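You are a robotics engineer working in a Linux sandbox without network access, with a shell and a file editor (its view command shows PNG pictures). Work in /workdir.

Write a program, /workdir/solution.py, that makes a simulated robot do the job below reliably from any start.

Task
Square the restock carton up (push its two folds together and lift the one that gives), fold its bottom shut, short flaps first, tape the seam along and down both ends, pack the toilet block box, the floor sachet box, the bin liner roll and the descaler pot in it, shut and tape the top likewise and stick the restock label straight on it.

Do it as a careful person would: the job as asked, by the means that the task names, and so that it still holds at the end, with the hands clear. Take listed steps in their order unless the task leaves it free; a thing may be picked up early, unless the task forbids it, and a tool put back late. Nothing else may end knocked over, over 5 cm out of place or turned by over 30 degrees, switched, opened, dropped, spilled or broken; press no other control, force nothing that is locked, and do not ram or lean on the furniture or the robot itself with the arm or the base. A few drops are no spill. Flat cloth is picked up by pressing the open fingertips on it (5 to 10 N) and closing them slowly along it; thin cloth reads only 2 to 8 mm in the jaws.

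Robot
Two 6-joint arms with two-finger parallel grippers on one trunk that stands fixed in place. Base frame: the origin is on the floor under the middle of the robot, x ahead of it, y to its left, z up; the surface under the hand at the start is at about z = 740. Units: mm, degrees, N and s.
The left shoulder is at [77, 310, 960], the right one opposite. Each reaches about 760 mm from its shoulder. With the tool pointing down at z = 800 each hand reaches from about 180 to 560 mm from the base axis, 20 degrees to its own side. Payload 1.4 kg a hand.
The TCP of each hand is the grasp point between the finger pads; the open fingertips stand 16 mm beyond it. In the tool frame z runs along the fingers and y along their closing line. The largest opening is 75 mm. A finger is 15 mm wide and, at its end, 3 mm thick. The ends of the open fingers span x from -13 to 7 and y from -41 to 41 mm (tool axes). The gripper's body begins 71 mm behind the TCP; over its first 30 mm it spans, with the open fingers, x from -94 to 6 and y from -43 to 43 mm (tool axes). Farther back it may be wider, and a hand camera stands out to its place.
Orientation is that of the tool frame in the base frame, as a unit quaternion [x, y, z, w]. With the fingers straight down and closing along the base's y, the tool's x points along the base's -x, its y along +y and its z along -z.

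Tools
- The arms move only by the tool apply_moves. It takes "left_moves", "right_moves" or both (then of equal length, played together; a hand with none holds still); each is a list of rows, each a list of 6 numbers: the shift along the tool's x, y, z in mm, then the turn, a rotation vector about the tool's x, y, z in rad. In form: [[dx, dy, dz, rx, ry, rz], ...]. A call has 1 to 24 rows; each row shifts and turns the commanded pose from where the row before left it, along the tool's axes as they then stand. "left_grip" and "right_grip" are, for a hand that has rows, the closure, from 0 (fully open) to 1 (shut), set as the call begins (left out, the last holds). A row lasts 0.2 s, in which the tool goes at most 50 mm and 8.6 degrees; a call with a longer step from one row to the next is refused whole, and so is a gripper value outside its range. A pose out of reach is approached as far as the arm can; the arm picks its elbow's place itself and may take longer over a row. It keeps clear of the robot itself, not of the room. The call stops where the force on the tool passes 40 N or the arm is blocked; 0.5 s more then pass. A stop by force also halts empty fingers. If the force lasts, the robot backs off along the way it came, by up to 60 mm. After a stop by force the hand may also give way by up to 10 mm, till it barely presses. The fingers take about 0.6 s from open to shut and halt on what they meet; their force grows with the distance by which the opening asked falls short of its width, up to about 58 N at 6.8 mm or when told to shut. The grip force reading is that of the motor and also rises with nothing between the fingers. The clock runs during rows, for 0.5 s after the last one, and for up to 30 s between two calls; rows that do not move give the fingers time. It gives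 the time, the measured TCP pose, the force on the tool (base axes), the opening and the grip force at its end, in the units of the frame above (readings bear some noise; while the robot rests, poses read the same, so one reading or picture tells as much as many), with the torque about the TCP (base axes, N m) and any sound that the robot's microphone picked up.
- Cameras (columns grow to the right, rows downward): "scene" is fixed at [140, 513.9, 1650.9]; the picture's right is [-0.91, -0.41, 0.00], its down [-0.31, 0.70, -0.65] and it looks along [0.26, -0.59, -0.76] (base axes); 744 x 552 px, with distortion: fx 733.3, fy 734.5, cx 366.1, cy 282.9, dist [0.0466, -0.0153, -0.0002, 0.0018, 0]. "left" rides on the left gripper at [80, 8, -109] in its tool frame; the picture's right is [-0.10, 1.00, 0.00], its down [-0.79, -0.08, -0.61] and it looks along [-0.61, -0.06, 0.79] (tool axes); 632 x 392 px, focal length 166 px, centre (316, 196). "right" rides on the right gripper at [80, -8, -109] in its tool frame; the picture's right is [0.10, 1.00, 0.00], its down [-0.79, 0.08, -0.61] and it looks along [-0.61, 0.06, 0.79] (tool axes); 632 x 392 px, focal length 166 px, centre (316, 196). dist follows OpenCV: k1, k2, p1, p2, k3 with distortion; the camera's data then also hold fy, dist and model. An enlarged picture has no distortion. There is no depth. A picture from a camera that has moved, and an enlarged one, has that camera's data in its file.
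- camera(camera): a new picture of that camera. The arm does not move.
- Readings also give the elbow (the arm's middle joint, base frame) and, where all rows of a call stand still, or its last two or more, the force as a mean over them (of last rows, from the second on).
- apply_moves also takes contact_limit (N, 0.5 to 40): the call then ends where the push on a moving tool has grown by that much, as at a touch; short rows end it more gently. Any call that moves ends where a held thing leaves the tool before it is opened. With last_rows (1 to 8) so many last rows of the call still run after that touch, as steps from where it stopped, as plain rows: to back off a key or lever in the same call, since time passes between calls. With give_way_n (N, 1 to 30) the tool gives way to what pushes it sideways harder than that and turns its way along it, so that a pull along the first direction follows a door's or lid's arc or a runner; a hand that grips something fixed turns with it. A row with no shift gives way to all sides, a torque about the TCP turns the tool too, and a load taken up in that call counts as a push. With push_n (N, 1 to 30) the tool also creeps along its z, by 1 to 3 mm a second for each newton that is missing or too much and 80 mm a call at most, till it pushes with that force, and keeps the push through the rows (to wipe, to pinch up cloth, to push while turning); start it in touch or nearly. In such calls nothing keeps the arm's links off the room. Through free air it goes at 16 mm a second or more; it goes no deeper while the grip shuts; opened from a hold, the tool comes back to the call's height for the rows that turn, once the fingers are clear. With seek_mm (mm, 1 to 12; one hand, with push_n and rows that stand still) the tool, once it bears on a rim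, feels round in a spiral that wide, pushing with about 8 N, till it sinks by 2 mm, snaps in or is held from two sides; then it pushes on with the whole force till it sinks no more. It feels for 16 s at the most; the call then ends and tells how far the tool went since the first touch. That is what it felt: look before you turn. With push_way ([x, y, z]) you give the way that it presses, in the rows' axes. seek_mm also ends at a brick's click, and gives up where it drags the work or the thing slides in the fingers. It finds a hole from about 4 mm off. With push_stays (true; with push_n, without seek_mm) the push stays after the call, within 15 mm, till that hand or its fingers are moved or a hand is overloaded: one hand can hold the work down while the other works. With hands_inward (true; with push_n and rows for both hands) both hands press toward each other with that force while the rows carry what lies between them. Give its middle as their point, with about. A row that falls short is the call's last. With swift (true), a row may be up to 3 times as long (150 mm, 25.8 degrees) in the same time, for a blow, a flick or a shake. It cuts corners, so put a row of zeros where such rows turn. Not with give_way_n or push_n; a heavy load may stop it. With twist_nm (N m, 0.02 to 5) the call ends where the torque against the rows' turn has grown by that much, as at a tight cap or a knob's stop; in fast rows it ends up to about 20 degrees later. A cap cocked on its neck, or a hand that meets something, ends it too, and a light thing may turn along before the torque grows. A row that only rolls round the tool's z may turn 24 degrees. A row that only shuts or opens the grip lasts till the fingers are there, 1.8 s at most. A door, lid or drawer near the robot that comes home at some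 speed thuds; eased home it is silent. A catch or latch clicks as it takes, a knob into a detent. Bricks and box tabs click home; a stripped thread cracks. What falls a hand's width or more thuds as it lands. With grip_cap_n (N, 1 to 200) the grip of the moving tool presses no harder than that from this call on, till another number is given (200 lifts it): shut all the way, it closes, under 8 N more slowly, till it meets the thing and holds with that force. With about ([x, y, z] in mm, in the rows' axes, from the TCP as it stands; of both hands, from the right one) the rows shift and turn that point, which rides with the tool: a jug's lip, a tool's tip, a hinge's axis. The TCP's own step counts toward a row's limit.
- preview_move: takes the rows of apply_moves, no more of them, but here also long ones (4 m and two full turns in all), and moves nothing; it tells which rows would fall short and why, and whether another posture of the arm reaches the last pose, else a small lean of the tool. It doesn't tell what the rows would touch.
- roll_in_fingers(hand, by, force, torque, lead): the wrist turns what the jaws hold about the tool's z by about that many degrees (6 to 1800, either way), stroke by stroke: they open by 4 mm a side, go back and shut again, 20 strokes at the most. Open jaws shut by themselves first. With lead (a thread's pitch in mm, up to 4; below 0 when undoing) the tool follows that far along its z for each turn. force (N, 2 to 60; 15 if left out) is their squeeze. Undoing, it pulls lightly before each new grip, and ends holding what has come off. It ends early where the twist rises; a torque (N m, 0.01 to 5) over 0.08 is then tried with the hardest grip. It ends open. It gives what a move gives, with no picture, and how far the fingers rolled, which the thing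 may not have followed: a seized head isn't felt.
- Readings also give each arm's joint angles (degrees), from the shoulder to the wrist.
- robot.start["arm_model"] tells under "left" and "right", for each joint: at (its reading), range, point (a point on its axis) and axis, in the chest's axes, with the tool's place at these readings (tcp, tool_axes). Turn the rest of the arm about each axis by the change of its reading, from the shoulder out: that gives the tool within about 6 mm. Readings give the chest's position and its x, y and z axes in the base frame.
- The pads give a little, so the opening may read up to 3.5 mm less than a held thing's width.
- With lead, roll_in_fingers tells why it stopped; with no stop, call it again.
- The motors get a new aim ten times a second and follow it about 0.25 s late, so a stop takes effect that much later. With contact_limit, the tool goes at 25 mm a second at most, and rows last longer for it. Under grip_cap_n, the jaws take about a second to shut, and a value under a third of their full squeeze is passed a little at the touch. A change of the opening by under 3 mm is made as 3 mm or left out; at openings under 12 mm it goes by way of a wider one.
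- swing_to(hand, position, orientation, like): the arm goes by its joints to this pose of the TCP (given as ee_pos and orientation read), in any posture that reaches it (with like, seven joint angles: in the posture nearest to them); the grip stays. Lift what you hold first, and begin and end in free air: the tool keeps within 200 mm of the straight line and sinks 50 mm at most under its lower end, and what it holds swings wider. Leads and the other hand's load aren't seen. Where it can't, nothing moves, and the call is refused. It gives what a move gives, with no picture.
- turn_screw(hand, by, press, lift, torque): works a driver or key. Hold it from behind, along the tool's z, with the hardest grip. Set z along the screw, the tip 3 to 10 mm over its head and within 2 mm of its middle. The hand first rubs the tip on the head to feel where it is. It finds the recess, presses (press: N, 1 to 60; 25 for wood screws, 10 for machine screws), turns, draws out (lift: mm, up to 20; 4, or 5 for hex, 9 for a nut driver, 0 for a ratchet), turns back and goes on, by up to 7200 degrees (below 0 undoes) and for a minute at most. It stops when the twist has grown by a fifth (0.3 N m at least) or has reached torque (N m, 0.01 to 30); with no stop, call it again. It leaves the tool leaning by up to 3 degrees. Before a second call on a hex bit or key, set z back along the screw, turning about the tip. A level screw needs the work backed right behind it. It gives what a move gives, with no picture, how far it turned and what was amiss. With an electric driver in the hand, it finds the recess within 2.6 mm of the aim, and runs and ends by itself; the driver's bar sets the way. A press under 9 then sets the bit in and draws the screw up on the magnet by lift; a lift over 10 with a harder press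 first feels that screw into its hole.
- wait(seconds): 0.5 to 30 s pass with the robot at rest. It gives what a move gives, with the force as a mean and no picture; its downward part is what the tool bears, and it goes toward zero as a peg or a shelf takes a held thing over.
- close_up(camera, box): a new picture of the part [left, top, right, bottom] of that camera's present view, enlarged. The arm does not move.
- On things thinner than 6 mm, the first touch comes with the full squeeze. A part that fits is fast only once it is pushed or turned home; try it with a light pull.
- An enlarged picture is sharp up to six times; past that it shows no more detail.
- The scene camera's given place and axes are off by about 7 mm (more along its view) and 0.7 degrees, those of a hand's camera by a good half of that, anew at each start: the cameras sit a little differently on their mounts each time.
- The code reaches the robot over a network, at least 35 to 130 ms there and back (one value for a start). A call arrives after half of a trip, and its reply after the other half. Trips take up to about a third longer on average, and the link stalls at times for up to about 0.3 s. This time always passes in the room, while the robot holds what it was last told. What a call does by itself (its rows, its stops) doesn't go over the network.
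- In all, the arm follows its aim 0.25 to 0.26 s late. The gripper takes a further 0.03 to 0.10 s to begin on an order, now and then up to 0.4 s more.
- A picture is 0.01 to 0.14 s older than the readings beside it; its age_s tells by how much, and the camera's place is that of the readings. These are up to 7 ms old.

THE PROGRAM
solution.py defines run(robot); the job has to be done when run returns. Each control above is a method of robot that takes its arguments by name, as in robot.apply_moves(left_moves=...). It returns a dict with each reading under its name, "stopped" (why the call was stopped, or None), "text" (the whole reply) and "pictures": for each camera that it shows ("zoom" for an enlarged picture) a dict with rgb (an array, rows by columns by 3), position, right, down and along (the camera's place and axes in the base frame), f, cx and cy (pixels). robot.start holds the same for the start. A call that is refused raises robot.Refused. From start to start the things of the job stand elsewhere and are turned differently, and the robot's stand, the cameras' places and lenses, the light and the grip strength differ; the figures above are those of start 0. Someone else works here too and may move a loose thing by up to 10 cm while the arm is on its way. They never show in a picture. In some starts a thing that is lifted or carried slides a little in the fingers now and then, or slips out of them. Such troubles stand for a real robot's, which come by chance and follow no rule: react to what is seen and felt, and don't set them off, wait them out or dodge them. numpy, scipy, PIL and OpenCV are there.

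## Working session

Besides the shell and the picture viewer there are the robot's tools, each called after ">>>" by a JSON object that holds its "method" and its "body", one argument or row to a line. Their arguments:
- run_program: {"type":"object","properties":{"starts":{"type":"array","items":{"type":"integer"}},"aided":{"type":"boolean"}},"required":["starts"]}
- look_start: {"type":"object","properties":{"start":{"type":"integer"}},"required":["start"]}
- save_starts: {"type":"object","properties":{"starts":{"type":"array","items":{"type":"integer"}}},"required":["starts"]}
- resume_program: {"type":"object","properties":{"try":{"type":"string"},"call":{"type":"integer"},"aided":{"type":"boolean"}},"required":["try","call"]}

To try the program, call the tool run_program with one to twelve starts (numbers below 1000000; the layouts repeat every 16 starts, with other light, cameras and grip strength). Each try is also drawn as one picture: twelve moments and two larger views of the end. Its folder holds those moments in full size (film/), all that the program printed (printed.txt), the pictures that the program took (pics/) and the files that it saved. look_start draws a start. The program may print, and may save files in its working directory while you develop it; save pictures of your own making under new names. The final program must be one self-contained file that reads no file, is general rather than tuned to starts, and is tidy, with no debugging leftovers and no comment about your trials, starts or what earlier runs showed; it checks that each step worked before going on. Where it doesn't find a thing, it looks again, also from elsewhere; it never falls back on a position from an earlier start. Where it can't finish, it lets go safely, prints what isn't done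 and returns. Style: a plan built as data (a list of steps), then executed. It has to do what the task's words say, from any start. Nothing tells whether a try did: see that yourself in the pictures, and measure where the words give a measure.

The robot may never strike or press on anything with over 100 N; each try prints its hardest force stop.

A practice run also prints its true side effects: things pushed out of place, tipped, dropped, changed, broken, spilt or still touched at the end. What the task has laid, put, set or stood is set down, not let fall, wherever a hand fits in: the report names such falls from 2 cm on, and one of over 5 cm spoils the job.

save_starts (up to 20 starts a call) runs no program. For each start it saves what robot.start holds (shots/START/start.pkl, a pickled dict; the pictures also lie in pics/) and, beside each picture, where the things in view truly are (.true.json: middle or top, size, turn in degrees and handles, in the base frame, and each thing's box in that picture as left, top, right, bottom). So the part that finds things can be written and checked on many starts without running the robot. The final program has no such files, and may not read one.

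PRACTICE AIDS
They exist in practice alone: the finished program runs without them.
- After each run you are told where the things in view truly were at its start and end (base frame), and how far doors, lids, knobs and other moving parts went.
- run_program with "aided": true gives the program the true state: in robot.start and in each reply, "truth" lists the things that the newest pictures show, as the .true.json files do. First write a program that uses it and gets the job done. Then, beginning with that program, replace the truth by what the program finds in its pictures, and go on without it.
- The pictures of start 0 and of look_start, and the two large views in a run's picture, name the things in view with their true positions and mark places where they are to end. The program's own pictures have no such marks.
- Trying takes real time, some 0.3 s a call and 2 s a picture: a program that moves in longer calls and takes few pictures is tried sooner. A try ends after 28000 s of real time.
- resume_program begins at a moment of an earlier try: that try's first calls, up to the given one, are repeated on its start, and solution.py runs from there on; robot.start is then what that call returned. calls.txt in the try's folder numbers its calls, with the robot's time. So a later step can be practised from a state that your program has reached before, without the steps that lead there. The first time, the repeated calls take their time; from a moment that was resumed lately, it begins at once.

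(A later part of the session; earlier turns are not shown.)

```bash
cd /workdir; cat scene.py
```

```text
from carton import *
from contextlib import contextmanager, suppress


class Scene(Sight):
    """The robot with what it knows of the things on the table."""

    def __init__(self, robot):
        super().__init__(robot)
        self.at, self.packed, self.homes, self.lost = {}, {}, {}, set()
        self.station = self.held = self.label = None
        self.form, self.maybe, self.attempt = Form(), [], 0     # maybe: other poses and forms that the carton may be in

    @property
    def box(self):
        return self.at['carton']

    @box.setter
    def box(self, T):
        self.at['carton'] = T

    @property
    def gun_home(self):
        return self.homes.get('tape gun', self.at.get('tape gun'))

    def reform(self, **changes):
        self.form = self.form._replace(**changes)

    def room(self, *but):
        """The table and all things on it but the opened carton and those named, as obstacles."""
        return [FLOOR] + [block(T @ pose(NONE, spin([1, 0, 0], slant)), size, centre) for name, T in self.at.items()
                          if name not in but for size, centre, slant in SOLIDS.get(name, ())]

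    @contextmanager
    def without(self, *names):
        """Plan as if these things were not on the table."""
        aside = {name: self.at.pop(name) for name in names if name in self.at}
        try:
            yield
        finally:
            self.at.update(aside)

    def shape(self, T=None, **changes):
        """The opened carton as obstacles, as it is or elsewhere and otherwise."""
        return carton(self.box if T is None else T, self.form._replace(**changes)) if 'carton' in self.at else []

    def model(self, name, T, form):
        return carton_model(T, form) if name == 'carton' else MODELS[name]

    def locate(self, name, views, reach, swing):
        """Fit a thing to the views, near where it is thought to be; False if they do not bear it out.
        The best fit of a narrow search has to be the better, as the thing may be elsewhere."""
        others, guesses = self.room(name)[1:], [(self.at[name], self.form)]
        if name == 'carton':
            guesses = [(T, form._replace(corner=corner)) for T, form in guesses + self.maybe
                       for corner in ((76, 81, 86) if form.corner < 90 else (90,))]
        else:
            others += self.shape()
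        fits = [(*self.model(name, T, form).fit(views, T, reach, swing * (name != 'descaler pot'), others), form) for T, form in guesses]
        T, (colours, edges), _, form = max(fits, key=lambda fit: fit[2])
        self.sighted(name, views, T, np.r_[colours, edges])
        sure = 0.45 if name in GOODS else 0.3 if name != 'carton' else 0.21 if T[2, 2] > 0.5 else 0.26
        good = colours > (0.55 if name in GOODS else 0.35) and edges > (sure if np.max(reach) < 100 else 0.15 + sure / 8)
        if good:
            self.at[name], self.form, self.maybe = T, form, self.maybe * (name != 'carton')
        return good

    def outline(self, name):
        return place(self.at[name], self.model(name, self.at[name], self.form).edges[::3])

    def look(self, name, reach=30, swing=12, arms=None):
        """Bring a camera to a thing and find it; if need be from other sides and farther afield. Returns the views."""
        rays, views = [], []
        for wider in ((120, 30), (130, 45), (170, 90), (0, 0)):
            points = self.outline(name)
            far = 150 + 0.55 * np.ptp(points, axis=0).max() + 0.5 * reach
            plans = {arm: self.lookout(arm, points, far, self.room() + self.shape(), rays) for arm in arms or self.arms}
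            arm = max(plans, key=lambda arm: plans[arm][2])
            if plans[arm][2] > -5:
                rays.append(plans[arm][1])
                self.reach(arm, plans[arm][0])
            views = views[-2:] + self.glance(points, reach)
            if views and self.locate(name, views, reach, swing):
                return views
            reach, swing = np.maximum((reach, swing), wider)
        raise Failed(f'the {name} is not to be found')

    def confirm(self, name, arms=None):
        """Glance at a thing from where the hands are; if that leaves a doubt, go and look, and come back.
        Returns the small motion by which the thing is off its former place."""
        before, points, aims = self.at[name], self.outline(name), {arm: arm.aim for arm in self.arms}
        views = self.glance(points, arms=arms)
        if not (views and self.locate(name, views, 14, 6)):
            self.look(name, 110, 30, arms)
            if np.linalg.norm(place(self.at[name] @ np.linalg.inv(before), points) - points, axis=1).mean() > 18:
                raise Failed(f'the {name} was not where it had been')
            for arm, aim in aims.items():
                if not np.allclose(arm.aim, aim):
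                    self.reach(arm, aim)
        return self.at[name] @ np.linalg.inv(before)

    @staticmethod
    def shows(views, points, colour):
        """The share of this colour among the points, as far as the views have them in sight."""
        hits = known = 0
        for view in views:
            where = view.pixels(points)[None]
            sighted = cv2.remap(view.open, where, None, cv2.INTER_NEAREST) > 0
            hits += (sighted & (cv2.remap(view.colours, where, None, cv2.INTER_NEAREST) == list(COLOURS).index(colour))).sum()
            known += sighted.sum()
        return hits / max(known, len(points) / 4)

    def take_stock(self):
        """Calibrate the arms and find all things."""
        self.at = {}
        views = self.survey()
        for name, (middle, turn, reach, swing) in SEARCH.items():
            self.at[name] = pose(np.array(middle), spin(UP, turn))
            if not self.locate(name, views[::2] if name in GOODS else views, reach, swing):
                self.look(name, max(reach), swing)

    def best(self, arm, tracks, obstacles, hand, what, liking=0):
        """The track with the most room, of candidates (N, K, 4, 4) with a list of obstacles for each moment."""
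        scores = arm.rate(tracks, [[*TRUNK, *self.room(), *more] for more in obstacles], hand)
        k = np.argmax(np.where(scores > 0, scores + liking, scores - 9))
        self.note(what, arm.name, 'score', scores[k], 'room', arm.joints(tracks[k])[1].min().round(), 'z', tracks[k, 0, :3, 2].round(1))
        if scores[k] <= 0:
            raise Failed(f'the {arm.name} hand cannot reach to {what}')
        return tracks[k]

    def stroke(self, arm, points, obstacles, hand, what, liking=0):
        track, score = arm.stroke(points, [[*TRUNK, *self.room(), *more] for more in obstacles], hand, liking)
        self.note(what, arm.name, 'score', score, 'z', track[0, :3, 2].round(1), track[-1, :3, 2].round(1))
        if score <= 0:
            raise Failed(f'the {arm.name} hand cannot reach to {what}')
        return track

    def reach(self, arm, goal, width=None):
        self.travel(arm, goal, self.room() + self.shape(), width)

    def gather(self, goals, widths):
        """Bring both hands to their poses, the left one first."""
        if clearance(*self.right.spheres(self.right.q, self.right.hand()), [self.left.body(goals[0])]) < 60:
            self.park(self.right)
        for arm, goal, width in zip(self.arms, goals, widths):
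            self.reach(arm, goal, width)

    def withdraw(self, arm, want=35):
        """Draw a hand back and up from what it is close to."""
        ways = unit([way for way in np.transpose(grid([-1, 0, 1], [-1, 0, 1], [0, 1, 3])) if way.any()])
        turns = np.r_[[np.eye(3)], spin(np.r_[np.eye(3), -np.eye(3)], np.full(6, 4))]
        obstacles, track = [*TRUNK, *self.room(), *self.shape(), self.other(arm).body()], [arm.aim]
        for _ in range(14):
            poses = pose(track[-1][:3, 3] + 18 * ways[:, None], turns @ track[-1][:3, :3]).reshape(-1, 4, 4)
            q, room = arm.joints(poses)
            gaps = arm.gap(q, arm.hand(), obstacles)
            merit = gaps + 3 * (room - 8).clip(None, 0) + np.repeat(7 * ways @ (UP - track[-1][:3, 2]), len(turns))
            track.append(poses[np.argmax(merit + np.tile(np.eye(len(turns))[0], len(ways)) * 2)])
            if gaps[merit.argmax()] > want:
                break
        self.go(arm, track[1:], push=NONE, mm=18)

    def park(self, arm):
        if arm.side * arm.tip[1] < 380 or arm.tip[2] < 950:
            self.reach(arm, pose([300, 450 * arm.side, 1000], leaning(20 * arm.side, 15, 0)))

    def clear(self):
        """Park both hands; the one first that is not held in by the other."""
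        try:
            self.park(self.left)
        except Failed:
            self.park(self.right)
            self.park(self.left)
        self.park(self.right)

    def settle(self, arm, point):
        """Make up for the joints' friction, till the tool's working point is at this place."""
        for _ in range(2):
            miss = point - arm.working
            if np.abs(miss).max() > 0.8:
                self.go(arm, shifted(arm.aim, miss.clip(-6, 6)))

    def pinch(self, arm):
        self.go(arm, arm.aim, width=0)
        if not 1 < arm.width < 7:
            raise Failed('the flap is not in the jaws')

    def inside(self, points):
        """How far points lie inside the table's edges."""
        return (TABLE_TOP - np.abs(place(np.linalg.inv(self.at['table']), points)[..., :2])).min(-1)

    def facing(self, spot, height, turn):
        """The upright carton at a spot, its seam turned this far from the line to the right shoulder."""
        return pose([*spot[:2], height], spin(UP, heading(spot[:2] - np.array([60, -300])) + turn))


class Carrying(Scene):
    """Picking things up and setting them down."""

    @staticmethod
    def grips(name):
        """Poses of the tool, in a thing's frame, in which the jaws take it by its sides, and how handy they are."""
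        if name == 'tape gun':
            lean, flip = grid(np.arange(15, 51, 7), [1, -1])
            return np.array([gun_grip(-200, *pair) for pair in zip(lean, flip)]), -lean / 300
        length, width, height = GOODS[name].size
        offsets, turns = (np.linspace(-1, 1, 5), [0, 180]) if length > width else ([0], np.arange(0, 360, 20))
        cants = [-20, 0, 20] if name == 'bin liner roll' else [0]
        along, lean, cant, turn = grid(np.multiply(offsets, 0.35 * (length - width)), np.arange(-48, 49, 8), cants, turns)
        points = np.c_[along, 0 * along, height / 2 - 12 + np.abs(cant) / 10]
        R = spin(UP, turn) @ spin([1, 0, 0], cant) @ leaning(0, lean, 0)
        return pose(points, R), -np.abs(along) / 80 - np.abs(lean) / 300 - np.abs(cant) / 100

    def on_table(self, arm, name, spots, grips, more=()):
        """Scores of coming down on a thing at these spots in these grips."""
        down = (spots[:, None] @ grips).reshape(-1, 4, 4)
        return arm.rate(np.stack([shifted(down, 60 * UP), down], 1), [[*TRUNK, *self.room(name), *(more or self.shape())]] * 2,
                        arm.hand(LOADS[name].width + 22)).reshape(len(spots), -1)

    def free_spots(self, name, xs, ys, turns, keep_out):
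        """Poses in which a thing could lie on the table, clear of all else."""
        x, y, turn = grid(xs, ys, turns)
        spots = pose(np.c_[x, y, 0 * x + self.at[name][2, 3]], spin(UP, turn))[np.hypot(x - 60, np.abs(y) - 300) < 660]
        balls = LOADS[name].balls
        body = place(spots, balls[:, :3])
        clear = clearance(body, balls[:, 3], self.room(name)[1:] + self.shape()) > 28
        return spots[clear & (clearance(body, balls[:, 3], keep_out) > 5) & ((self.inside(body) - balls[:, 3]).min(1) > 10)]

    def transfer(self, name, spots, worth, arms):
        """The best way to bring a thing to one of these spots: its score, the arm, the grip and the spot."""
        grips, liking = self.grips(name)
        order = np.argsort(-worth)[:80]
        ways = [(-1, None, None, None)]
        for arm in arms if len(spots) else ():
            picks = self.on_table(arm, name, self.at[name][None], grips)[0]
            ks = np.argsort(-picks.clip(None, 1) - liking)[:24]
            both = np.minimum(self.on_table(arm, name, spots[order], grips[ks]), picks[ks]).clip(None, 1)
            least = np.minimum(both, worth[order, None])
            i, k = np.unravel_index(np.argmax(least + (both + worth[order, None]) / 4 + liking[ks]), both.shape)
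            ways.append((least[i, k], arm, grips[ks[k]], spots[order[i]]))
        return max(ways, key=lambda way: way[0])

    def fetch(self, name, arm, grip):
        """Take a thing and lift it."""
        load = LOADS[name]
        self.reach(arm, shifted(self.at[name] @ grip, 65 * UP), min(load.width + 34, 75))
        self.confirm(name, [arm])
        down = self.at[name] @ grip
        self.homes.setdefault(name, self.at[name])
        self.go(arm, [shifted(down, 45 * UP), down], width=min(load.width + 24, 75), mm=12)
        if arm.tip[2] > place(down, TIP)[2] + 14:
            raise Failed(f'the jaws do not get down round the {name}')
        self.go(arm, down, width=0, grip_cap_n=load.squeeze)
        self.watch('gripped', 400, self.at[name][:3, 3])
        if abs(arm.width - load.width + 2) > 6:
            self.go(arm, down, width=min(load.width + 24, 75), grip_cap_n=200)
            raise Failed(f'the {name} is not in the jaws')
        inside = np.linalg.inv(grip)
        arm.held, arm.weight = np.c_[place(inside, load.balls[:, :3]), load.balls[:, 3]], (load.weight, place(inside, load.middle))
        self.held = name, arm, grip, self.at.pop(name)
        self.go(arm, shifted(down, 60 * UP), mm=15)

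    def lower(self, way, opening=24, dodges=()):
        """Lower the held thing along tool poses, let it go and draw back the same way.
        If it lands on something, try again with the last poses shifted by each dodge."""
        name, arm, grip, _ = self.held
        self.go(arm, way[:-1], mm=23)
        for dodge in (*dodges, None):
            self.go(arm, way[-1], mm=9)
            self.watch('lowered', 400, way[-1][:3, 3])
            if arm.now[2, 3] < way[-1][2, 3] + 16:
                break
            if dodge is None:
                self.go(arm, way[-2::-1], mm=23)
                raise Failed(f'something is in the way of the {name}')
            self.go(arm, way[:-5:-1], mm=15)
            way = np.r_[way[:-4], shifted(way[-4:], dodge)]
            self.go(arm, way[-4:-1], mm=12)
        arm.held, arm.weight, arm.point = NOTHING, (0.0, NONE), TIP
        self.go(arm, way[-1])
        self.go(arm, way[-1], width=min(LOADS[name].width + opening, 75), grip_cap_n=200)
        self.at[name], self.held = way[-1] @ np.linalg.inv(grip), None
        self.go(arm, way[-2::-1], mm=23)

    def set_down(self, spot=None):
        """Set the held thing on the table, if no spot is given where it was taken from."""
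        name, arm, grip, origin = self.held
        way = shifted((origin if spot is None else spot) @ grip, np.outer([65, 25, 0], UP))
        self.reach(arm, way[0])
        self.lower(way, 38 if name == 'tape gun' else 24)

    def carry(self, name, score, arm, grip, spot):
        self.note('carry', name, 'score', score, *(() if arm is None else (arm.name, spot[:2, 3].round(), round(heading(spot[:3, 0])))))
        if score <= 0:
            raise Failed(f'there is no place to put the {name}')
        self.park(self.other(arm))
        self.fetch(name, arm, grip)
        self.set_down(spot)

    def in_carton(self, arm, name, grips, box):
        """For each grip, the best tool pose in which a good comes to rest at its place in the carton, and its score."""
        (_, width, height), _, (x, y), turns = GOODS[name]
        turn, cant, inward = grid(turns, [12, 18, 24, 30] if y < 0 else [-4, 0, 4, 8], [0, 7])
        foot = np.c_[x - np.sign(x) * inward, y + 0 * cant, INSIDE + np.abs(sin(cant)) * width / 2]
        spots = box @ pose(foot, spin([1, 0, 0], cant * np.sign(y)) @ spin(UP, turn), -UP * height / 2)
        down = spots[:, None] @ grips
        obstacles = [*TRUNK, *self.room(name, 'flat carton'), *carton(box, Form((2,) * 4, SHUT))]
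        scores = arm.rate(down.reshape(-1, 1, 4, 4), [obstacles], arm.hand(width + 6)).reshape(len(spots), -1)
        best = (scores.clip(None, 1.3) - cant[:, None] / 100 - inward[:, None] / 25).argmax(0), np.arange(len(grips))
        return down[best], scores[best]

    def way_in(self, arm, name, grip, down):
        """Tool poses that lead a good down between the flaps, as far from them as can be, and their score."""
        load = LOADS[name]
        hand = np.r_[arm.hand(load.width + 6), np.c_[place(np.linalg.inv(grip), load.balls[:, :3]), load.balls[:, 3] - 4]]
        blocks = self.shape(upper=(5,) * 4)
        obstacles = [[*TRUNK, *self.room(name)[1:], *blocks[::3], *blocks[1::3]]]
        nudges = np.transpose(grid([-9, 0, 9], [-6, 0, 6], [21], [-0.09, 0, 0.09], [-0.09, 0, 0.09], [0]))
        R, effort = self.box[:3, :3], np.count_nonzero(nudges, axis=1) / 60
        shifts, turns = nudges[:, :3] @ R.T, R @ motion(nudges)[:, :3, :3] @ R.T
        ways = [(0, [down], 9)]
        for k in range(11):
            picks = np.flatnonzero(~nudges[:, 0].astype(bool) | (k > 1))
            poses = np.concatenate([pose(way[0][:3, 3] + shifts[picks], turns[picks] @ way[0][:3, :3]) for _, way, _ in ways])
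            scores = arm.rate(poses[:, None], obstacles, hand).reshape(len(ways), -1)
            costs = [[way[0]] for way in ways] + 4 * np.exp(-2 * scores.clip(None, 1.6)) + effort[picks]
            order = np.argsort(costs, axis=None)
            order = order[np.sort(np.unique(poses[order].reshape(-1, 16).round(1), axis=0, return_index=True)[1])[:12]]
            ways = [(costs.flat[i], [poses[i], *ways[i // len(picks)][1]], min(ways[i // len(picks)][2], scores.flat[i])) for i in order]
        return np.array(ways[0][1]), ways[0][2]

    def staging(self, name, box, keep_out, interim=-1.0):
        """The best way to bring a good to a free spot from where one hand can put it in the carton.
        A spot from where it can merely be taken again is worth `interim`."""
        grips, (length, width, _) = self.grips(name)[0], GOODS[name].size
        spots = self.free_spots(name, np.arange(-55, 640, 45), np.arange(-815, 420, 45), np.arange(0, 180 if length > width else 1, 20), keep_out)
        worth, standing = np.full(len(spots), -1.0), carton(box, Form(lower=SHUT))
        for arm in self.arms if len(spots) else ():
            scores = self.in_carton(arm, name, grips, box)[1].clip(interim)
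            ks = np.argsort(-scores - RANDOM.uniform(0, 0.01, len(scores)))[:18]
            worth = np.maximum(worth, np.minimum(self.on_table(arm, name, spots, grips[ks], standing), scores[ks]).max(1))
        return self.transfer(name, spots, worth - np.linalg.norm(spots[:, :3, 3] - self.at[name][:3, 3], axis=1) / 9000, self.arms)

    def intrusion(self, name, keep_out):
        balls = LOADS[name].balls
        return -clearance(place(self.at[name], balls[:, :3]), balls[:, 3], keep_out)

    def make_way(self, name):
        """Move the other good that is most in the way of taking this one or of handing it over. False if none can be."""
        others = [other for other in GOODS if other in self.at and other != name]
        with self.without(*others):
            spot = self.staging(name, self.box, [])[3]
        keep_out = [(np.array([T[:3, 3] for T in (spot, self.at[name]) if T is not None]), np.array([105.0]))]
        for other in sorted(others, key=lambda other: -self.intrusion(other, keep_out)):
            way = self.staging(other, self.box, keep_out, 0.45) if self.intrusion(other, keep_out) > 0 else (0,)
            if way[0] > 0.1:
                self.carry(other, *way)
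                return True
        return False

    def packing(self, name):
        """The best way to bring a good straight into the carton: its score, the arm, the grip and the track."""
        grips, liking = self.grips(name)
        options, ways = [], [(0, None, None, None)]
        for arm in self.arms:
            downs, scores = self.in_carton(arm, name, grips, self.box)
            picks = self.on_table(arm, name, self.at[name][None], grips)[0]
            scores = np.where(picks > 0.1, np.minimum(scores, picks + 0.2), -1)
            options += [(scores[k] + liking[k], scores[k], arm, grips[k], downs[k]) for k in np.argsort(-scores - liking)[:4]]
        for _, score, arm, grip, down in sorted(options, key=lambda option: -option[0])[:4]:
            if score > 0:
                track, free = self.way_in(arm, name, grip, down)
                ways.append((min(score, free + 0.3) + free / 10, arm, grip, track))
        return max(ways, key=lambda way: way[0])

    def pack(self, name):
        """Put a good in the carton. If no hand can do that well, first bring it to a spot where the other
        hand takes over, or clear its neighbours away."""
        if self.within(name):
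            return self.tick_off(name, [])
        for tries_left in range(5, -1, -1):
            score, arm, grip, track = self.packing(name)
            if score > 0.45 or not tries_left:
                break
            detour = self.staging(name, self.box, [])
            if detour[0] > max(score + 0.1, 0.3) or not self.make_way(name):
                if detour[0] < score + 0.05:
                    break
                self.carry(name, *detour)
        self.note('pack', name, 'score', score, arm and arm.name)
        if score <= 0:
            raise Failed(f'no hand can bring the {name} into the carton')
        self.park(self.other(arm))
        self.fetch(name, arm, grip)
        self.reach(arm, track[0])
        along, across = self.box[:3, :2].T * np.sign(GOODS[name].slot)[:, None]
        far = GOODS[name].slot[1] < 0
        self.lower(self.confirm('carton', [arm]) @ track, 20 if far else 7, [6 * along - 8 * across] if far else [11 * across, 8 * along + 8 * across])
        self.watch('packed')
        self.tick_off(name, [arm])

    def within(self, name):
        return (np.abs(place(np.linalg.inv(self.box), self.at[name][:3, 3])[:2]) < (LONG / 2, WIDE / 2)).all()

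    def tick_off(self, name, arms):
        """See that a good lies in the carton. If it does not show there, seek it on the table."""
        x, y = grid(np.arange(-48, 49, 6), np.arange(-30, 31, 6))
        points = place(self.box, np.c_[GOODS[name].slot + np.c_[x, y], 0 * x + INSIDE + 38])
        share = self.shows(self.glance(points, arms=arms), points, GOODS[name].colour) if arms else 1
        self.note('in carton', name, share)
        if share < 0.02:
            self.at[name] = pose([*self.at[name][:2, 3], TABLE + GOODS[name].size[2] / 2])
            with suppress(Failed):
                self.look(name, 220, 180)
            if not self.within(name):
                raise Failed(f'the {name} has not come into the carton')
        self.packed[name] = self.at.pop(name)

    def gun_readying(self):
        """The best way to lay the tape gun so that the right hand can take it in the grip that it needs for taping."""
        name, right = 'tape gun', self.right
        spots = self.free_spots(name, np.arange(300, 720, 30), np.arange(-720, -300, 30), np.arange(-20, 90, 10), self.keep_out(45))
        worth = self.on_table(right, name, spots, TAPING_GRIP[None])[:, 0].clip(None, 1) if len(spots) else np.zeros(0)
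        worth -= np.linalg.norm(place(spots, GUN_MIDDLE) - place(self.gun_home, GUN_MIDDLE), axis=1) / 600
        return self.transfer(name, spots, worth, [right])

    def ready_gun(self):
        if self.on_table(self.right, 'tape gun', self.at['tape gun'][None], TAPING_GRIP[None]).max() < 0.6:
            self.carry('tape gun', *self.gun_readying())

    def return_gun(self):
        name = 'tape gun'
        if np.linalg.norm(place(self.at[name], GUN[:, :3]) - place(self.gun_home, GUN[:, :3]), axis=1).max() > 25:
            self.carry(name, *self.transfer(name, self.gun_home[None], np.ones(1), [self.right]))

    def keep_out(self, more=0):
        """The room that the carton needs about its station."""
        return [(np.array([[*self.station, TABLE + 20]]), np.array([195.0 + more]))]

    def let_go(self):
        """Stop pushing, let go of the carton, put back what is held, and draw both hands clear."""
        if self.held and self.held[1].width < LOADS[self.held[0]].width - 12:
            name, arm, grip, origin = self.held
            T = arm.now @ np.linalg.inv(grip)
            self.at[name], self.held = pose([*T[:2, 3], origin[2, 3]], spin(UP, heading(T[:3, 0]))), None
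            arm.held, arm.weight = NOTHING, (0.0, NONE)
            self.lost.add(name)
        for arm in self.arms:
            keeps = self.held and arm is self.held[1] or self.label and arm is self.label[0]
            self.go(arm, arm.now, push=NONE, mm=12, **{} if keeps else dict(width=min(arm.width + 20, 75), grip_cap_n=200))
            arm.point = TIP
        if self.form.upper[2] > 60 and not self.form.taped:
            self.reform(upper=tuple(np.minimum(self.form.upper, (88, 88, 60, 50))))
        for arm in self.arms:
            self.withdraw(arm)
            self.realign(arm)
        if self.held:
            self.park(self.other(self.held[1]))
            self.set_down()
        self.clear()

    def recover(self):
        """After a failure: let go, and look where things are now."""
        for _ in range(3):
            try:
                self.let_go()
                for name in sorted(self.lost):
                    self.look(name, 130, 180)
                    self.lost.remove(name)
                for name in {'carton', 'flat carton'} & set(self.at):
                    self.look(name, 50, 20)
                return
            except (Failed, self.robot.Refused) as trouble:
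                print(f'While letting go: {trouble}.')
                self.trouble(trouble)
```

```bash
cd /workdir; cp job.py job_v5.py; cat ed.py; cat g7.py | head -60; cat gall.sh; cat g11.py; ls runs/064_start14/st | sort -n | tr '\n' ' '; grep -n "#####" runs/064_start14/log.txt runs/064_start0/log.txt runs/064_start12/log.txt runs/064_start10/log.txt| head -60
```

```text
def edit(f,*pairs):
    s=open(f).read()
    for a,b in pairs:
        assert s.count(a)==1,(s.count(a),a)
        s=s.replace(a,b)
    open(f,'w').write(s)
from ghost import *
def upto(L,n,loud=False):
    g=Ghost(L)
    for k,(name,f,args,_) in enumerate(PLAN[:n+1]):
        if not k: continue
        g.loud=loud and k==n
        try: f(g,*args)
        except Failed as x: print('FAILED',k,x); return g
    return g
def top(g,name):
    import cv2
    im=np.full((700,900,3),255,np.uint8)
    P=lambda p:(int(450-p[1]*.6),int(650-p[0]*.6))
    for c,R,h in g.room()[1:]+g.shape():
        pts=np.array([c+R@(h*s) for s in np.transpose(grid([-1,1],[-1,1],[-1,1]))]); hull=cv2.convexHull(np.array([P(p) for p in pts.clip(-3000,3000)]))
        cv2.polylines(im,[hull],True,(0,0,0),1)
    cv2.polylines(im,[np.array([P(p) for p in place(g.at['table'],rectangle(-325,325,-600,600,0))])],True,(0,150,0),1)
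    for n,T in g.at.items(): cv2.putText(im,n[:4],P(T[:3,3]),0,.45,(255,0,0),1)
    for a in g.arms:
        for c,r in zip(*a.spheres(a.q,a.hand())): cv2.circle(im,P(c),int(r*.6),(0,0,255),1)
    cv2.imwrite(name,im); return im
if __name__=='__main__':
    orig=Arm.route
    def route(s,goal,obs,hand,want=25):
        try: return orig(s,goal,obs,hand,want)
        except Failed:
            ends=np.array([s.joints(s.aim)[0],s.joints(goal)[0]]); print('ends',ends,clearance(*s.spheres(ends,hand),obs),s.aim[:3,3],goal[:3,3]); raise
    Arm.route=route
    ims=[top(upto(L,99),'v/t.png') for L in (0,5,11,13)]
    cv2.imwrite('v/a.png',np.vstack([np.hstack(ims[:2]),np.hstack(ims[2:])]))
#!/bin/bash
export OMP_NUM_THREADS=1; (python3 g6.py ${1:-99} 0 1 2 3 4 5 6 7 > v/g1.txt 2>&1 & python3 g6.py ${1:-99} 8 9 10 11 12 13 14 15 > v/g2.txt 2>&1; wait); cat v/g1.txt v/g2.txt | sed -E 's/\[(8|18|20)\] bend:l0\.[0-9]+ //g; s/carr:/c/g; s/pack:/p/g; s/\[27\].* ([0-9]+s)/\1/'; date
from g7 import *
import time
for L in map(int,sys.argv[1:]):
    g=upto(L,4); g.loud=True; t=time.time()
    for z in (ON_FLAPS,UPRIGHT):
      g.box[2,3]=z; g.form=Form(corner=80 if z==ON_FLAPS else 90); g.attempt=1
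      try:
        g.fold_right(); g.fold_left()
      except Failed as x: print('FAILED',x)
      g.clear()
    print(L,g.station,round(time.time()-t,1))
0.pkl 6.pkl 12.pkl 21.pkl 27.pkl 30.pkl 50.pkl 55.pkl 57.pkl 61.pkl 68.pkl 71.pkl 77.pkl 86.pkl 89.pkl 92.pkl 94.pkl 97.pkl 108.pkl 116.pkl 120.pkl 124.pkl 127.pkl 129.pkl 132.pkl 134.pkl 140.pkl 146.pkl 156.pkl 164.pkl 168.pkl 171.pkl runs/064_start14/log.txt:1:##### 0 find the things t 0.0 call 0 cpu 1 real 0
runs/064_start14/log.txt:2:##### 1 make room for the carton t 0.0 call 0 cpu 1 real 0
runs/064_start14/log.txt:16:##### 2 square the carton up t 55.0 call 30 cpu 3 real 122
runs/064_start14/log.txt:32:##### 3 stand it bottom up t 128.2 call 61 cpu 6 real 287
runs/064_start14/log.txt:40:##### 4 lay the tape gun ready t 163.6 call 77 cpu 10 real 371
runs/064_start14/log.txt:41:##### 5 fold the right bottom flap in t 163.6 call 77 cpu 10 real 371
runs/064_start14/log.txt:50:##### 6 fold the left bottom flap in t 196.8 call 92 cpu 13 real 449
runs/064_start14/log.txt:60:##### 5 fold the right bottom flap in t 227.1 call 108 cpu 15 real 529
runs/064_start14/log.txt:72:##### 6 fold the left bottom flap in t 266.2 call 127 cpu 18 real 641
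runs/064_start14/log.txt:83:##### 7 bend the near bottom flap over them t 284.9 call 140 cpu 21 real 687
runs/064_start14/log.txt:91:##### 5 fold the right bottom flap in t 321.9 call 156 cpu 22 real 741
runs/064_start0/log.txt:1:##### 0 find the things t 0.0 call 0 cpu 1 real 0
runs/064_start0/log.txt:2:##### 1 make room for the carton t 0.0 call 0 cpu 1 real 0
runs/064_start0/log.txt:16:##### 2 square the carton up t 45.7 call 28 cpu 3 real 95
runs/064_start0/log.txt:31:##### 3 stand it bottom up t 105.2 call 57 cpu 6 real 239
runs/064_start0/log.txt:40:##### 3 stand it bottom up t 133.2 call 73 cpu 10 real 296
runs/064_start0/log.txt:48:##### 4 lay the tape gun ready t 167.6 call 89 cpu 14 real 365
runs/064_start0/log.txt:55:##### 5 fold the right bottom flap in t 189.3 call 103 cpu 15 real 416
runs/064_start0/log.txt:69:##### 5 fold the right bottom flap in t 235.0 call 125 cpu 20 real 530
runs/064_start0/log.txt:81:##### 6 fold the left bottom flap in t 280.3 call 145 cpu 24 real 639
runs/064_start0/log.txt:91:##### 7 bend the near bottom flap over them t 293.9 call 155 cpu 26 real 672
runs/064_start12/log.txt:1:##### 0 find the things t 0.0 call 0 cpu 0 real 0
runs/064_start12/log.txt:2:##### 1 make room for the carton t 0.0 call 0 cpu 1 real 0
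runs/064_start12/log.txt:28:##### 2 square the carton up t 81.2 call 54 cpu 6 real 169
runs/064_start12/log.txt:42:##### 3 stand it bottom up t 139.6 call 83 cpu 8 real 315
runs/064_start12/log.txt:50:##### 4 lay the tape gun ready t 173.8 call 98 cpu 12 real 391
runs/064_start12/log.txt:57:##### 5 fold the right bottom flap in t 196.2 call 112 cpu 13 real 443
runs/064_start12/log.txt:71:##### 5 fold the right bottom flap in t 242.8 call 136 cpu 18 real 556
runs/064_start12/log.txt:83:##### 6 fold the left bottom flap in t 283.7 call 156 cpu 22 real 656
runs/064_start12/log.txt:91:##### 5 fold the right bottom flap in t 306.2 call 169 cpu 24 real 696
runs/064_start12/log.txt:103:##### 6 fold the left bottom flap in t 345.1 call 189 cpu 26 real 794
runs/064_start10/log.txt:1:##### 0 find the things t 0.0 call 0 cpu 0 real 0
runs/064_start10/log.txt:2:##### 1 make room for the carton t 0.0 call 0 cpu 0 real 0
runs/064_start10/log.txt:26:##### 2 square the carton up t 77.9 call 47 cpu 7 real 167
runs/064_start10/log.txt:40:##### 3 stand it bottom up t 141.0 call 77 cpu 9 real 315
runs/064_start10/log.txt:48:##### 4 lay the tape gun ready t 177.2 call 93 cpu 14 real 395
runs/064_start10/log.txt:55:##### 5 fold the right bottom flap in t 199.1 call 106 cpu 14 real 444
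runs/064_start10/log.txt:69:##### 5 fold the right bottom flap in t 247.0 call 130 cpu 19 real 561
runs/064_start10/log.txt:86:##### 5 fold the right bottom flap in t 306.1 call 159 cpu 25 real 698
```

```bash
cd /workdir; sed -n 16,50p runs/064_start14/log.txt | cut -c1-260; echo; sed -n 16,58p runs/064_start0/log.txt | cut -c1-260; cat ghost.py g6.py
```

```text
##### 2 square the carton up t 55.0 call 30 cpu 3 real 122
   square both score 0.85
  see 3 flat carton 2 [367. -67. 742.] 114 [67. 43.] ERR [-6.  0.  0.] 0.0
   table [312.3  53.8 744.4] [ 490.6 -346.   743.6]
   7.2 [-0.2 -0.2 -4.1] miss 0
   7.2 [ 1.  -1.5 -0.9] miss -3.04
   7.2 [ 1.7 -1.6  1.4] miss -3.68
   7.2 [ 1.5 -1.8 -0.3] miss -2.66
lifted #50 t102 | l [315.  54. 745.] err [2. 0. 0.] F[-3.  6.  4.] w0 | r [ 457. -275.  851.] err [-4.  5.  6.] F[ 10. -10.   2.] w40
      [ 405. -114.  792.] hd 112 z [92. 38. -0.] bB0 bW145 fB0 lB0 lT0 lW35 rB0 rT0 rW35
   403.59 388.49
pressed #55 t113 | l [303. 452. 988.] err [-1.  1. -0.] F[-2. -2. -4.] w0 | r [ 405. -147.  924.] err [ 0.  6. 13.] F[ 1. -1. 16.] w39
      [377. -47. 828.] hd 113 z [92. 39. -0.] bB0 bT0 bW88 fB0 fT0 lW92 rB0 rT0 rW92
over #57 t118 | l [303. 453. 988.] err [-1.  1.  0.] F[ 1.  1. -2.] w0 | r [355. -48. 863.] err [-0. -7. 11.] F[ 1. -5. 13.] w40
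      [352.   9. 786.] hd 112 z [93. 38.  0.] bB0 bT0 bW45 fB0 fT0 lW135 rB0 rT0 rW135
  see 4 carton 1 [385. -64. 827.] 113 [62. 41.] ERR [ 3. -2. -2.] 1.1
##### 3 stand it bottom up t 128.2 call 61 cpu 6 real 287
   stand up right score 1.57 top 70 z [ 0.7  0.3 -0.7]
  see 5 carton 1 [381. -63. 827.] 112 [42. 33.] ERR [-0. -1. -2.] 0.7
pinched #68 t146 | l [303. 454. 990.] err [-1.  2.  2.] F[ 0.  0. -1.] w0 | r [ 471.  -43. 1025.] err [ 1. -1. -3.] F[-3. -2. -0.] w3
      [476. -20. 894.] hd 110 z [ 71.  29. -65.] bB-3 bT0 bW102 fB0 lB0 lW78 rB0 rT0 rW78
tipped #71 t152 | l [304. 454. 990.] err [-0.  2.  3.] F[ 1. -0. -1.] w0 | r [ 437. -148. 1018.] err [ 1. -3. -3.] F[-7. -1. -4.] w3
      [ 387. -139.  896.] hd 95 z [ 34.   4. -94.] bB1 bT0 bW101 fB0 lB0 lW79 rB0 rT0 rW79
  see 6 carton 1 [ 434. -132.  876.] 99 [70. 30.] ERR [ 4. -3.  0.] 3.2
##### 4 lay the tape gun ready t 163.6 call 77 cpu 10 real 371
##### 5 fold the right bottom flap in t 163.6 call 77 cpu 10 real 371
   fold a short flap right score 0.93 z [ 0.2  0.3 -0.9] [ 0.2  0.3 -0.9]
   hold a long flap left score 2.08 room 44.0 z [ 0.1 -0.8 -0.6]
  see 7 carton 2 [ 433. -134.  876.] 100 [66. 43.] ERR [-0. -5. -1.] 4.3
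holding #86 t185 | l [ 341. -150.  981.] err [-1.  1. -2.] F[ 4. -3.  6.] w3 | r [ 410. -309.  987.] err [ 1. -2. -0.] F[-3.  0. -2.] w0
      [ 429. -130.  879.] hd 96 z [   3.    2. -100.] bB0 bW102 fB-3 fT1 lB0 lW78 rB0 rT0 rW78
short in #89 t192 | l [ 344. -148.  981.] err [ 2.  3. -2.] F[ 1. -2.  5.] w3 | r [ 421. -229.  929.] err [-8. -8. 37.] F[-1. -3. 22.] w0
      [413. -85. 875.] hd 108 z [  -1.   -4. -100.] bB0 bW66 fB-6 fT2 lB0 lW114 rB-6 rT0 rW114
   short flap 52.52
##### 6 fold the left bottom flap in t 196.8 call 92 cpu 13 real 449

##### 2 square the carton up t 45.7 call 28 cpu 3 real 95
   square both score 1.08
  see 3 flat carton 2 [ 421. -133.  742.] 90 [70. 42.] ERR [1. 2. 0.] -0.5
   table [416.6  -0.2 742.8] [ 417.6 -439.2  746.5]
   7.2 [-1.2 -0.7 -3.3] miss 0
   7.2 [-1.3 -1.2 -1.5] miss -2.45
   7.2 [-2.8 -1.3 -0.6] miss -3.58
lifted #46 t81 | l [414.  -4. 744.] err [-3. -4.  1.] F[1. 8. 5.] w0 | r [ 411. -365.  848.] err [-1.  5. -0.] F[ 1. -9.  1.] w40
      [ 420. -193.  781.] hd 88 z [100.  -0.  -8.] bB0 bT0 bW148 fB0 fT0 lB0 lT0 lW32 rB0
   405.49 391.64
pressed #51 t92 | l [304. 451. 989.] err [ 0. -0.  1.] F[-2. -3. -3.] w0 | r [ 414. -227.  927.] err [ 2.  4. 13.] F[ 2. -0. 19.] w39
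      [ 422. -122.  828.] hd 90 z [100.  -0.  -0.] bB0 bT0 bW90 fB0 fT0 lB0 lT0 lW90 rB0
over #53 t96 | l [303. 451. 989.] err [-1. -1.  1.] F[ 0. -0. -2.] w0 | r [ 418. -126.  878.] err [  5. -18.  24.] F[-4. -9. 22.] w40
      [421. -90. 786.] hd 91 z [100.   1.  -0.] bB0 bT0 bW45 fB0 fT0 lW135 rB0 rT0 rW135
  see 4 carton 1 [ 423. -161.  827.] 91 [66. 38.] ERR [ 1. 13. -4.] -0.4
##### 3 stand it bottom up t 105.2 call 57 cpu 6 real 239
   stand up right score 1.51 top 62 z [ 0.7  0.  -0.7]
  see 5 carton 1 [ 424. -163.  827.] 91 [63. 25.] ERR [ 1. 12. -2.] 0.5
  see 6 carton 1 [ 424. -181.  827.] 91 [66. 33.] ERR [ 2. -6. -2.] 0.4
PRINT Could not stand it bottom up: the carton was not where it had been.
!!!!! TROUBLE Failed('the carton was not where it had been') [742, 276, 96]
trouble #63 t116 | l [303. 452. 990.] err [-1.  0.  2.] F[ 0. -1. -1.] w0 | r [ 309. -210. 1018.] err [-1. -1. -1.] F[-2. -2. -4.] w60
      [ 422. -173.  828.] hd 91 z [100.   2.  -0.] bB0 bT0 bW98 fB0 fT0 lB0 lT0 lW82 rB0 rT0 rW82
  see 7 carton 1 [ 423. -175.  827.] 91 [63. 37.] ERR [ 1. -1. -2.] 0.8
##### 3 stand it bottom up t 133.2 call 73 cpu 10 real 296
   stand up right score 1.51 top 62 z [ 0.7  0.  -0.7]
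  see 8 carton 1 [ 424. -179.  827.] 91 [59. 32.] ERR [ 2. -4. -2.] 0.5
pinched #80 t151 | l [ 308.  456. 1003.] err [ 0. -0.  0.] F[-0.  1. -1.] w20 | r [ 515. -190. 1024.] err [-0. -1. -4.] F[-4. -2. -0.] w3
      [ 528. -170.  893.] hd 89 z [ 76.   1. -65.] bB-4 bT0 bW99 fB0 lB0 lW81 rB0 rT0 rW81
tipped #83 t157 | l [ 308.  456. 1003.] err [ 0. -0.  0.] F[ 0. -0.  1.] w20 | r [ 396. -152. 1027.] err [-1. -2. -2.] F[-4. -2. -2.] w3
      [ 362. -136.  900.] hd 96 z [ 47.   6. -88.] bB1 bT0 bW99 fB0 lB0 lW81 rB0 rT0 rW81
  see 9 carton 1 [ 439. -125.  876.] 99 [72. 41.] ERR [-1. -3. -1.] 2.5
##### 4 lay the tape gun ready t 167.6 call 89 cpu 14 real 365
   carry tape gun score 0.96 right [ 570. -510.] 40
  see 10 tape gun 1 [ 602. -599.  769.] 10 [74. 45.] ERR [ 5. -2.  0.] -0.2
gripped #95 t180 | l [ 308.  456. 1003.] err [-0. -0.  0.] F[-0.  0. -0.] w20 | r [ 404. -599.  757.] err [ 0. -0.  1.] F[-5.  3.  2.] w22
      rB0 rW81
lowered #100 t186 | l [ 308.  456. 1003.] err [-0.  0.  0.] F[ 0.  0. -0.] w20 | r [ 399. -614.  760.] err [ 0. -4.  3.] F[-1.  2. -1.] w22
      rB0 rW81
##### 5 fold the right bottom flap in t 189.3 call 103 cpu 15 real 416
   fold a short flap right score 0.83 z [ 0.4  0.2 -0.9] [ 0.2  0.3 -0.9]
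   hold a long flap left score 1.76 room 56.0 z [ 0.1 -0.8 -0.6]
  see 11 carton 2 [ 439. -124.  876.] 99 [69. 48.] ERR [ 1. -3. -0.] 2.1
"""kinematic ghost of the Job, for planning studies"""
import os,traceback,sys,numpy as np,builtins,pickle
sys.path.insert(0,'/workdir')
from job import *
np.set_printoptions(precision=1,suppress=True,linewidth=200)
class Ghost(Job):
    def __init__(s,L=None):
        s.take=lambda r:r; s.rest=lambda a:None
        Job.__init__(s,type('R',(),{'start':{}})); del s.rest
        s.scores=[]; s.heard='snap rip'; s.loud=False
        for a in s.arms:
            a.read=a.joints(pose([300,400*a.side,1000],leaning(0,15,0)))[0]; a.width=40; s.rest(a)
            a.eye=pose([80,8*a.side,-109],axes([-.605,-.06*a.side,.794],[-.098*a.side,.995,0])); a.focal=166
        if L is not None: s.at=pickle.load(open('/workdir/sv/at.pkl','rb'))[L]
    def note(s,*a):
        keys=[x if isinstance(x,str) else None for x in a]
        if 'score' in keys: s.scores.append((a[0],a[1][0],round(float(a[keys.index('score')+1]),2)))
        if s.loud: print('  ',*a)
    def watch(s,*a,**k): pass
    roller=sighted=watch
    def glance(s,*a,**k): return [0]
    def shows(s,v,p,c): return 0 if c=='white' else 1
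    def settle(s,*a): pass
    realign=settle
    def locate(s,*a,**k): return True
    def move(s,tracks,push=None,width=None,**k):
        for a,t in tracks.items():
            t=np.reshape(t,(-1,4,4)); q,room=a.joints(t)
            if room.min()<3:
                s.scores.append(('LOW',a.name[0],round(float(room.min()),1)))
                if room.min()<1 and os.environ.get('V'): print('   low',a.name,q[room.argmin()],[f.lineno for f in traceback.extract_stack() if f.filename.endswith(('job.py','scene.py'))])
            a.aim=t[-1]; a.read=q[-1]-a.offset
            if width and a in width: a.width=width[a] or {25:47,200:20}.get(k.get('grip_cap_n'),3 if len(t)==1 else 0)
Model.agreement=lambda s,p,*a: np.ones((2,len(p)))
Model.fit=lambda s,v,T,*a: (T,np.ones(2),2)
from ghost import *
import time
LOUD=('make','square','lay the tape','pack','turn the','peel','lay the label','press','lay the carton','put')
def short(L,only=None):
    g=Ghost(L); o=[]; t0=time.time()
    for k,(name,f,args,_) in enumerate(PLAN):
        if not k: continue
        g.scores=[]; e=''
        try: f(g,*args)
        except Failed as x: e=' FAILED '+str(x)+str([f.lineno for f in traceback.extract_tb(x.__traceback__)])
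        loud=name.startswith(LOUD)
        s=[x for x in g.scores if x[0]!='LOW' and (loud or x[2]<.4)]; lo=[x[2] for x in g.scores if x[0]=='LOW']
        if s or e or lo: o.append(f'[{k}] '+' '.join(f'{x[0][:4]}:{x[1]}{x[2]}' for x in s)+(f' LOW{min(lo)}' if lo else '')+e)
        if e or k==only: break
    print(L,g.station,*o,f'{time.time()-t0:.0f}s',flush=True)
if __name__=='__main__':
    for L in map(int,sys.argv[2:]): short(L,int(sys.argv[1]))
```

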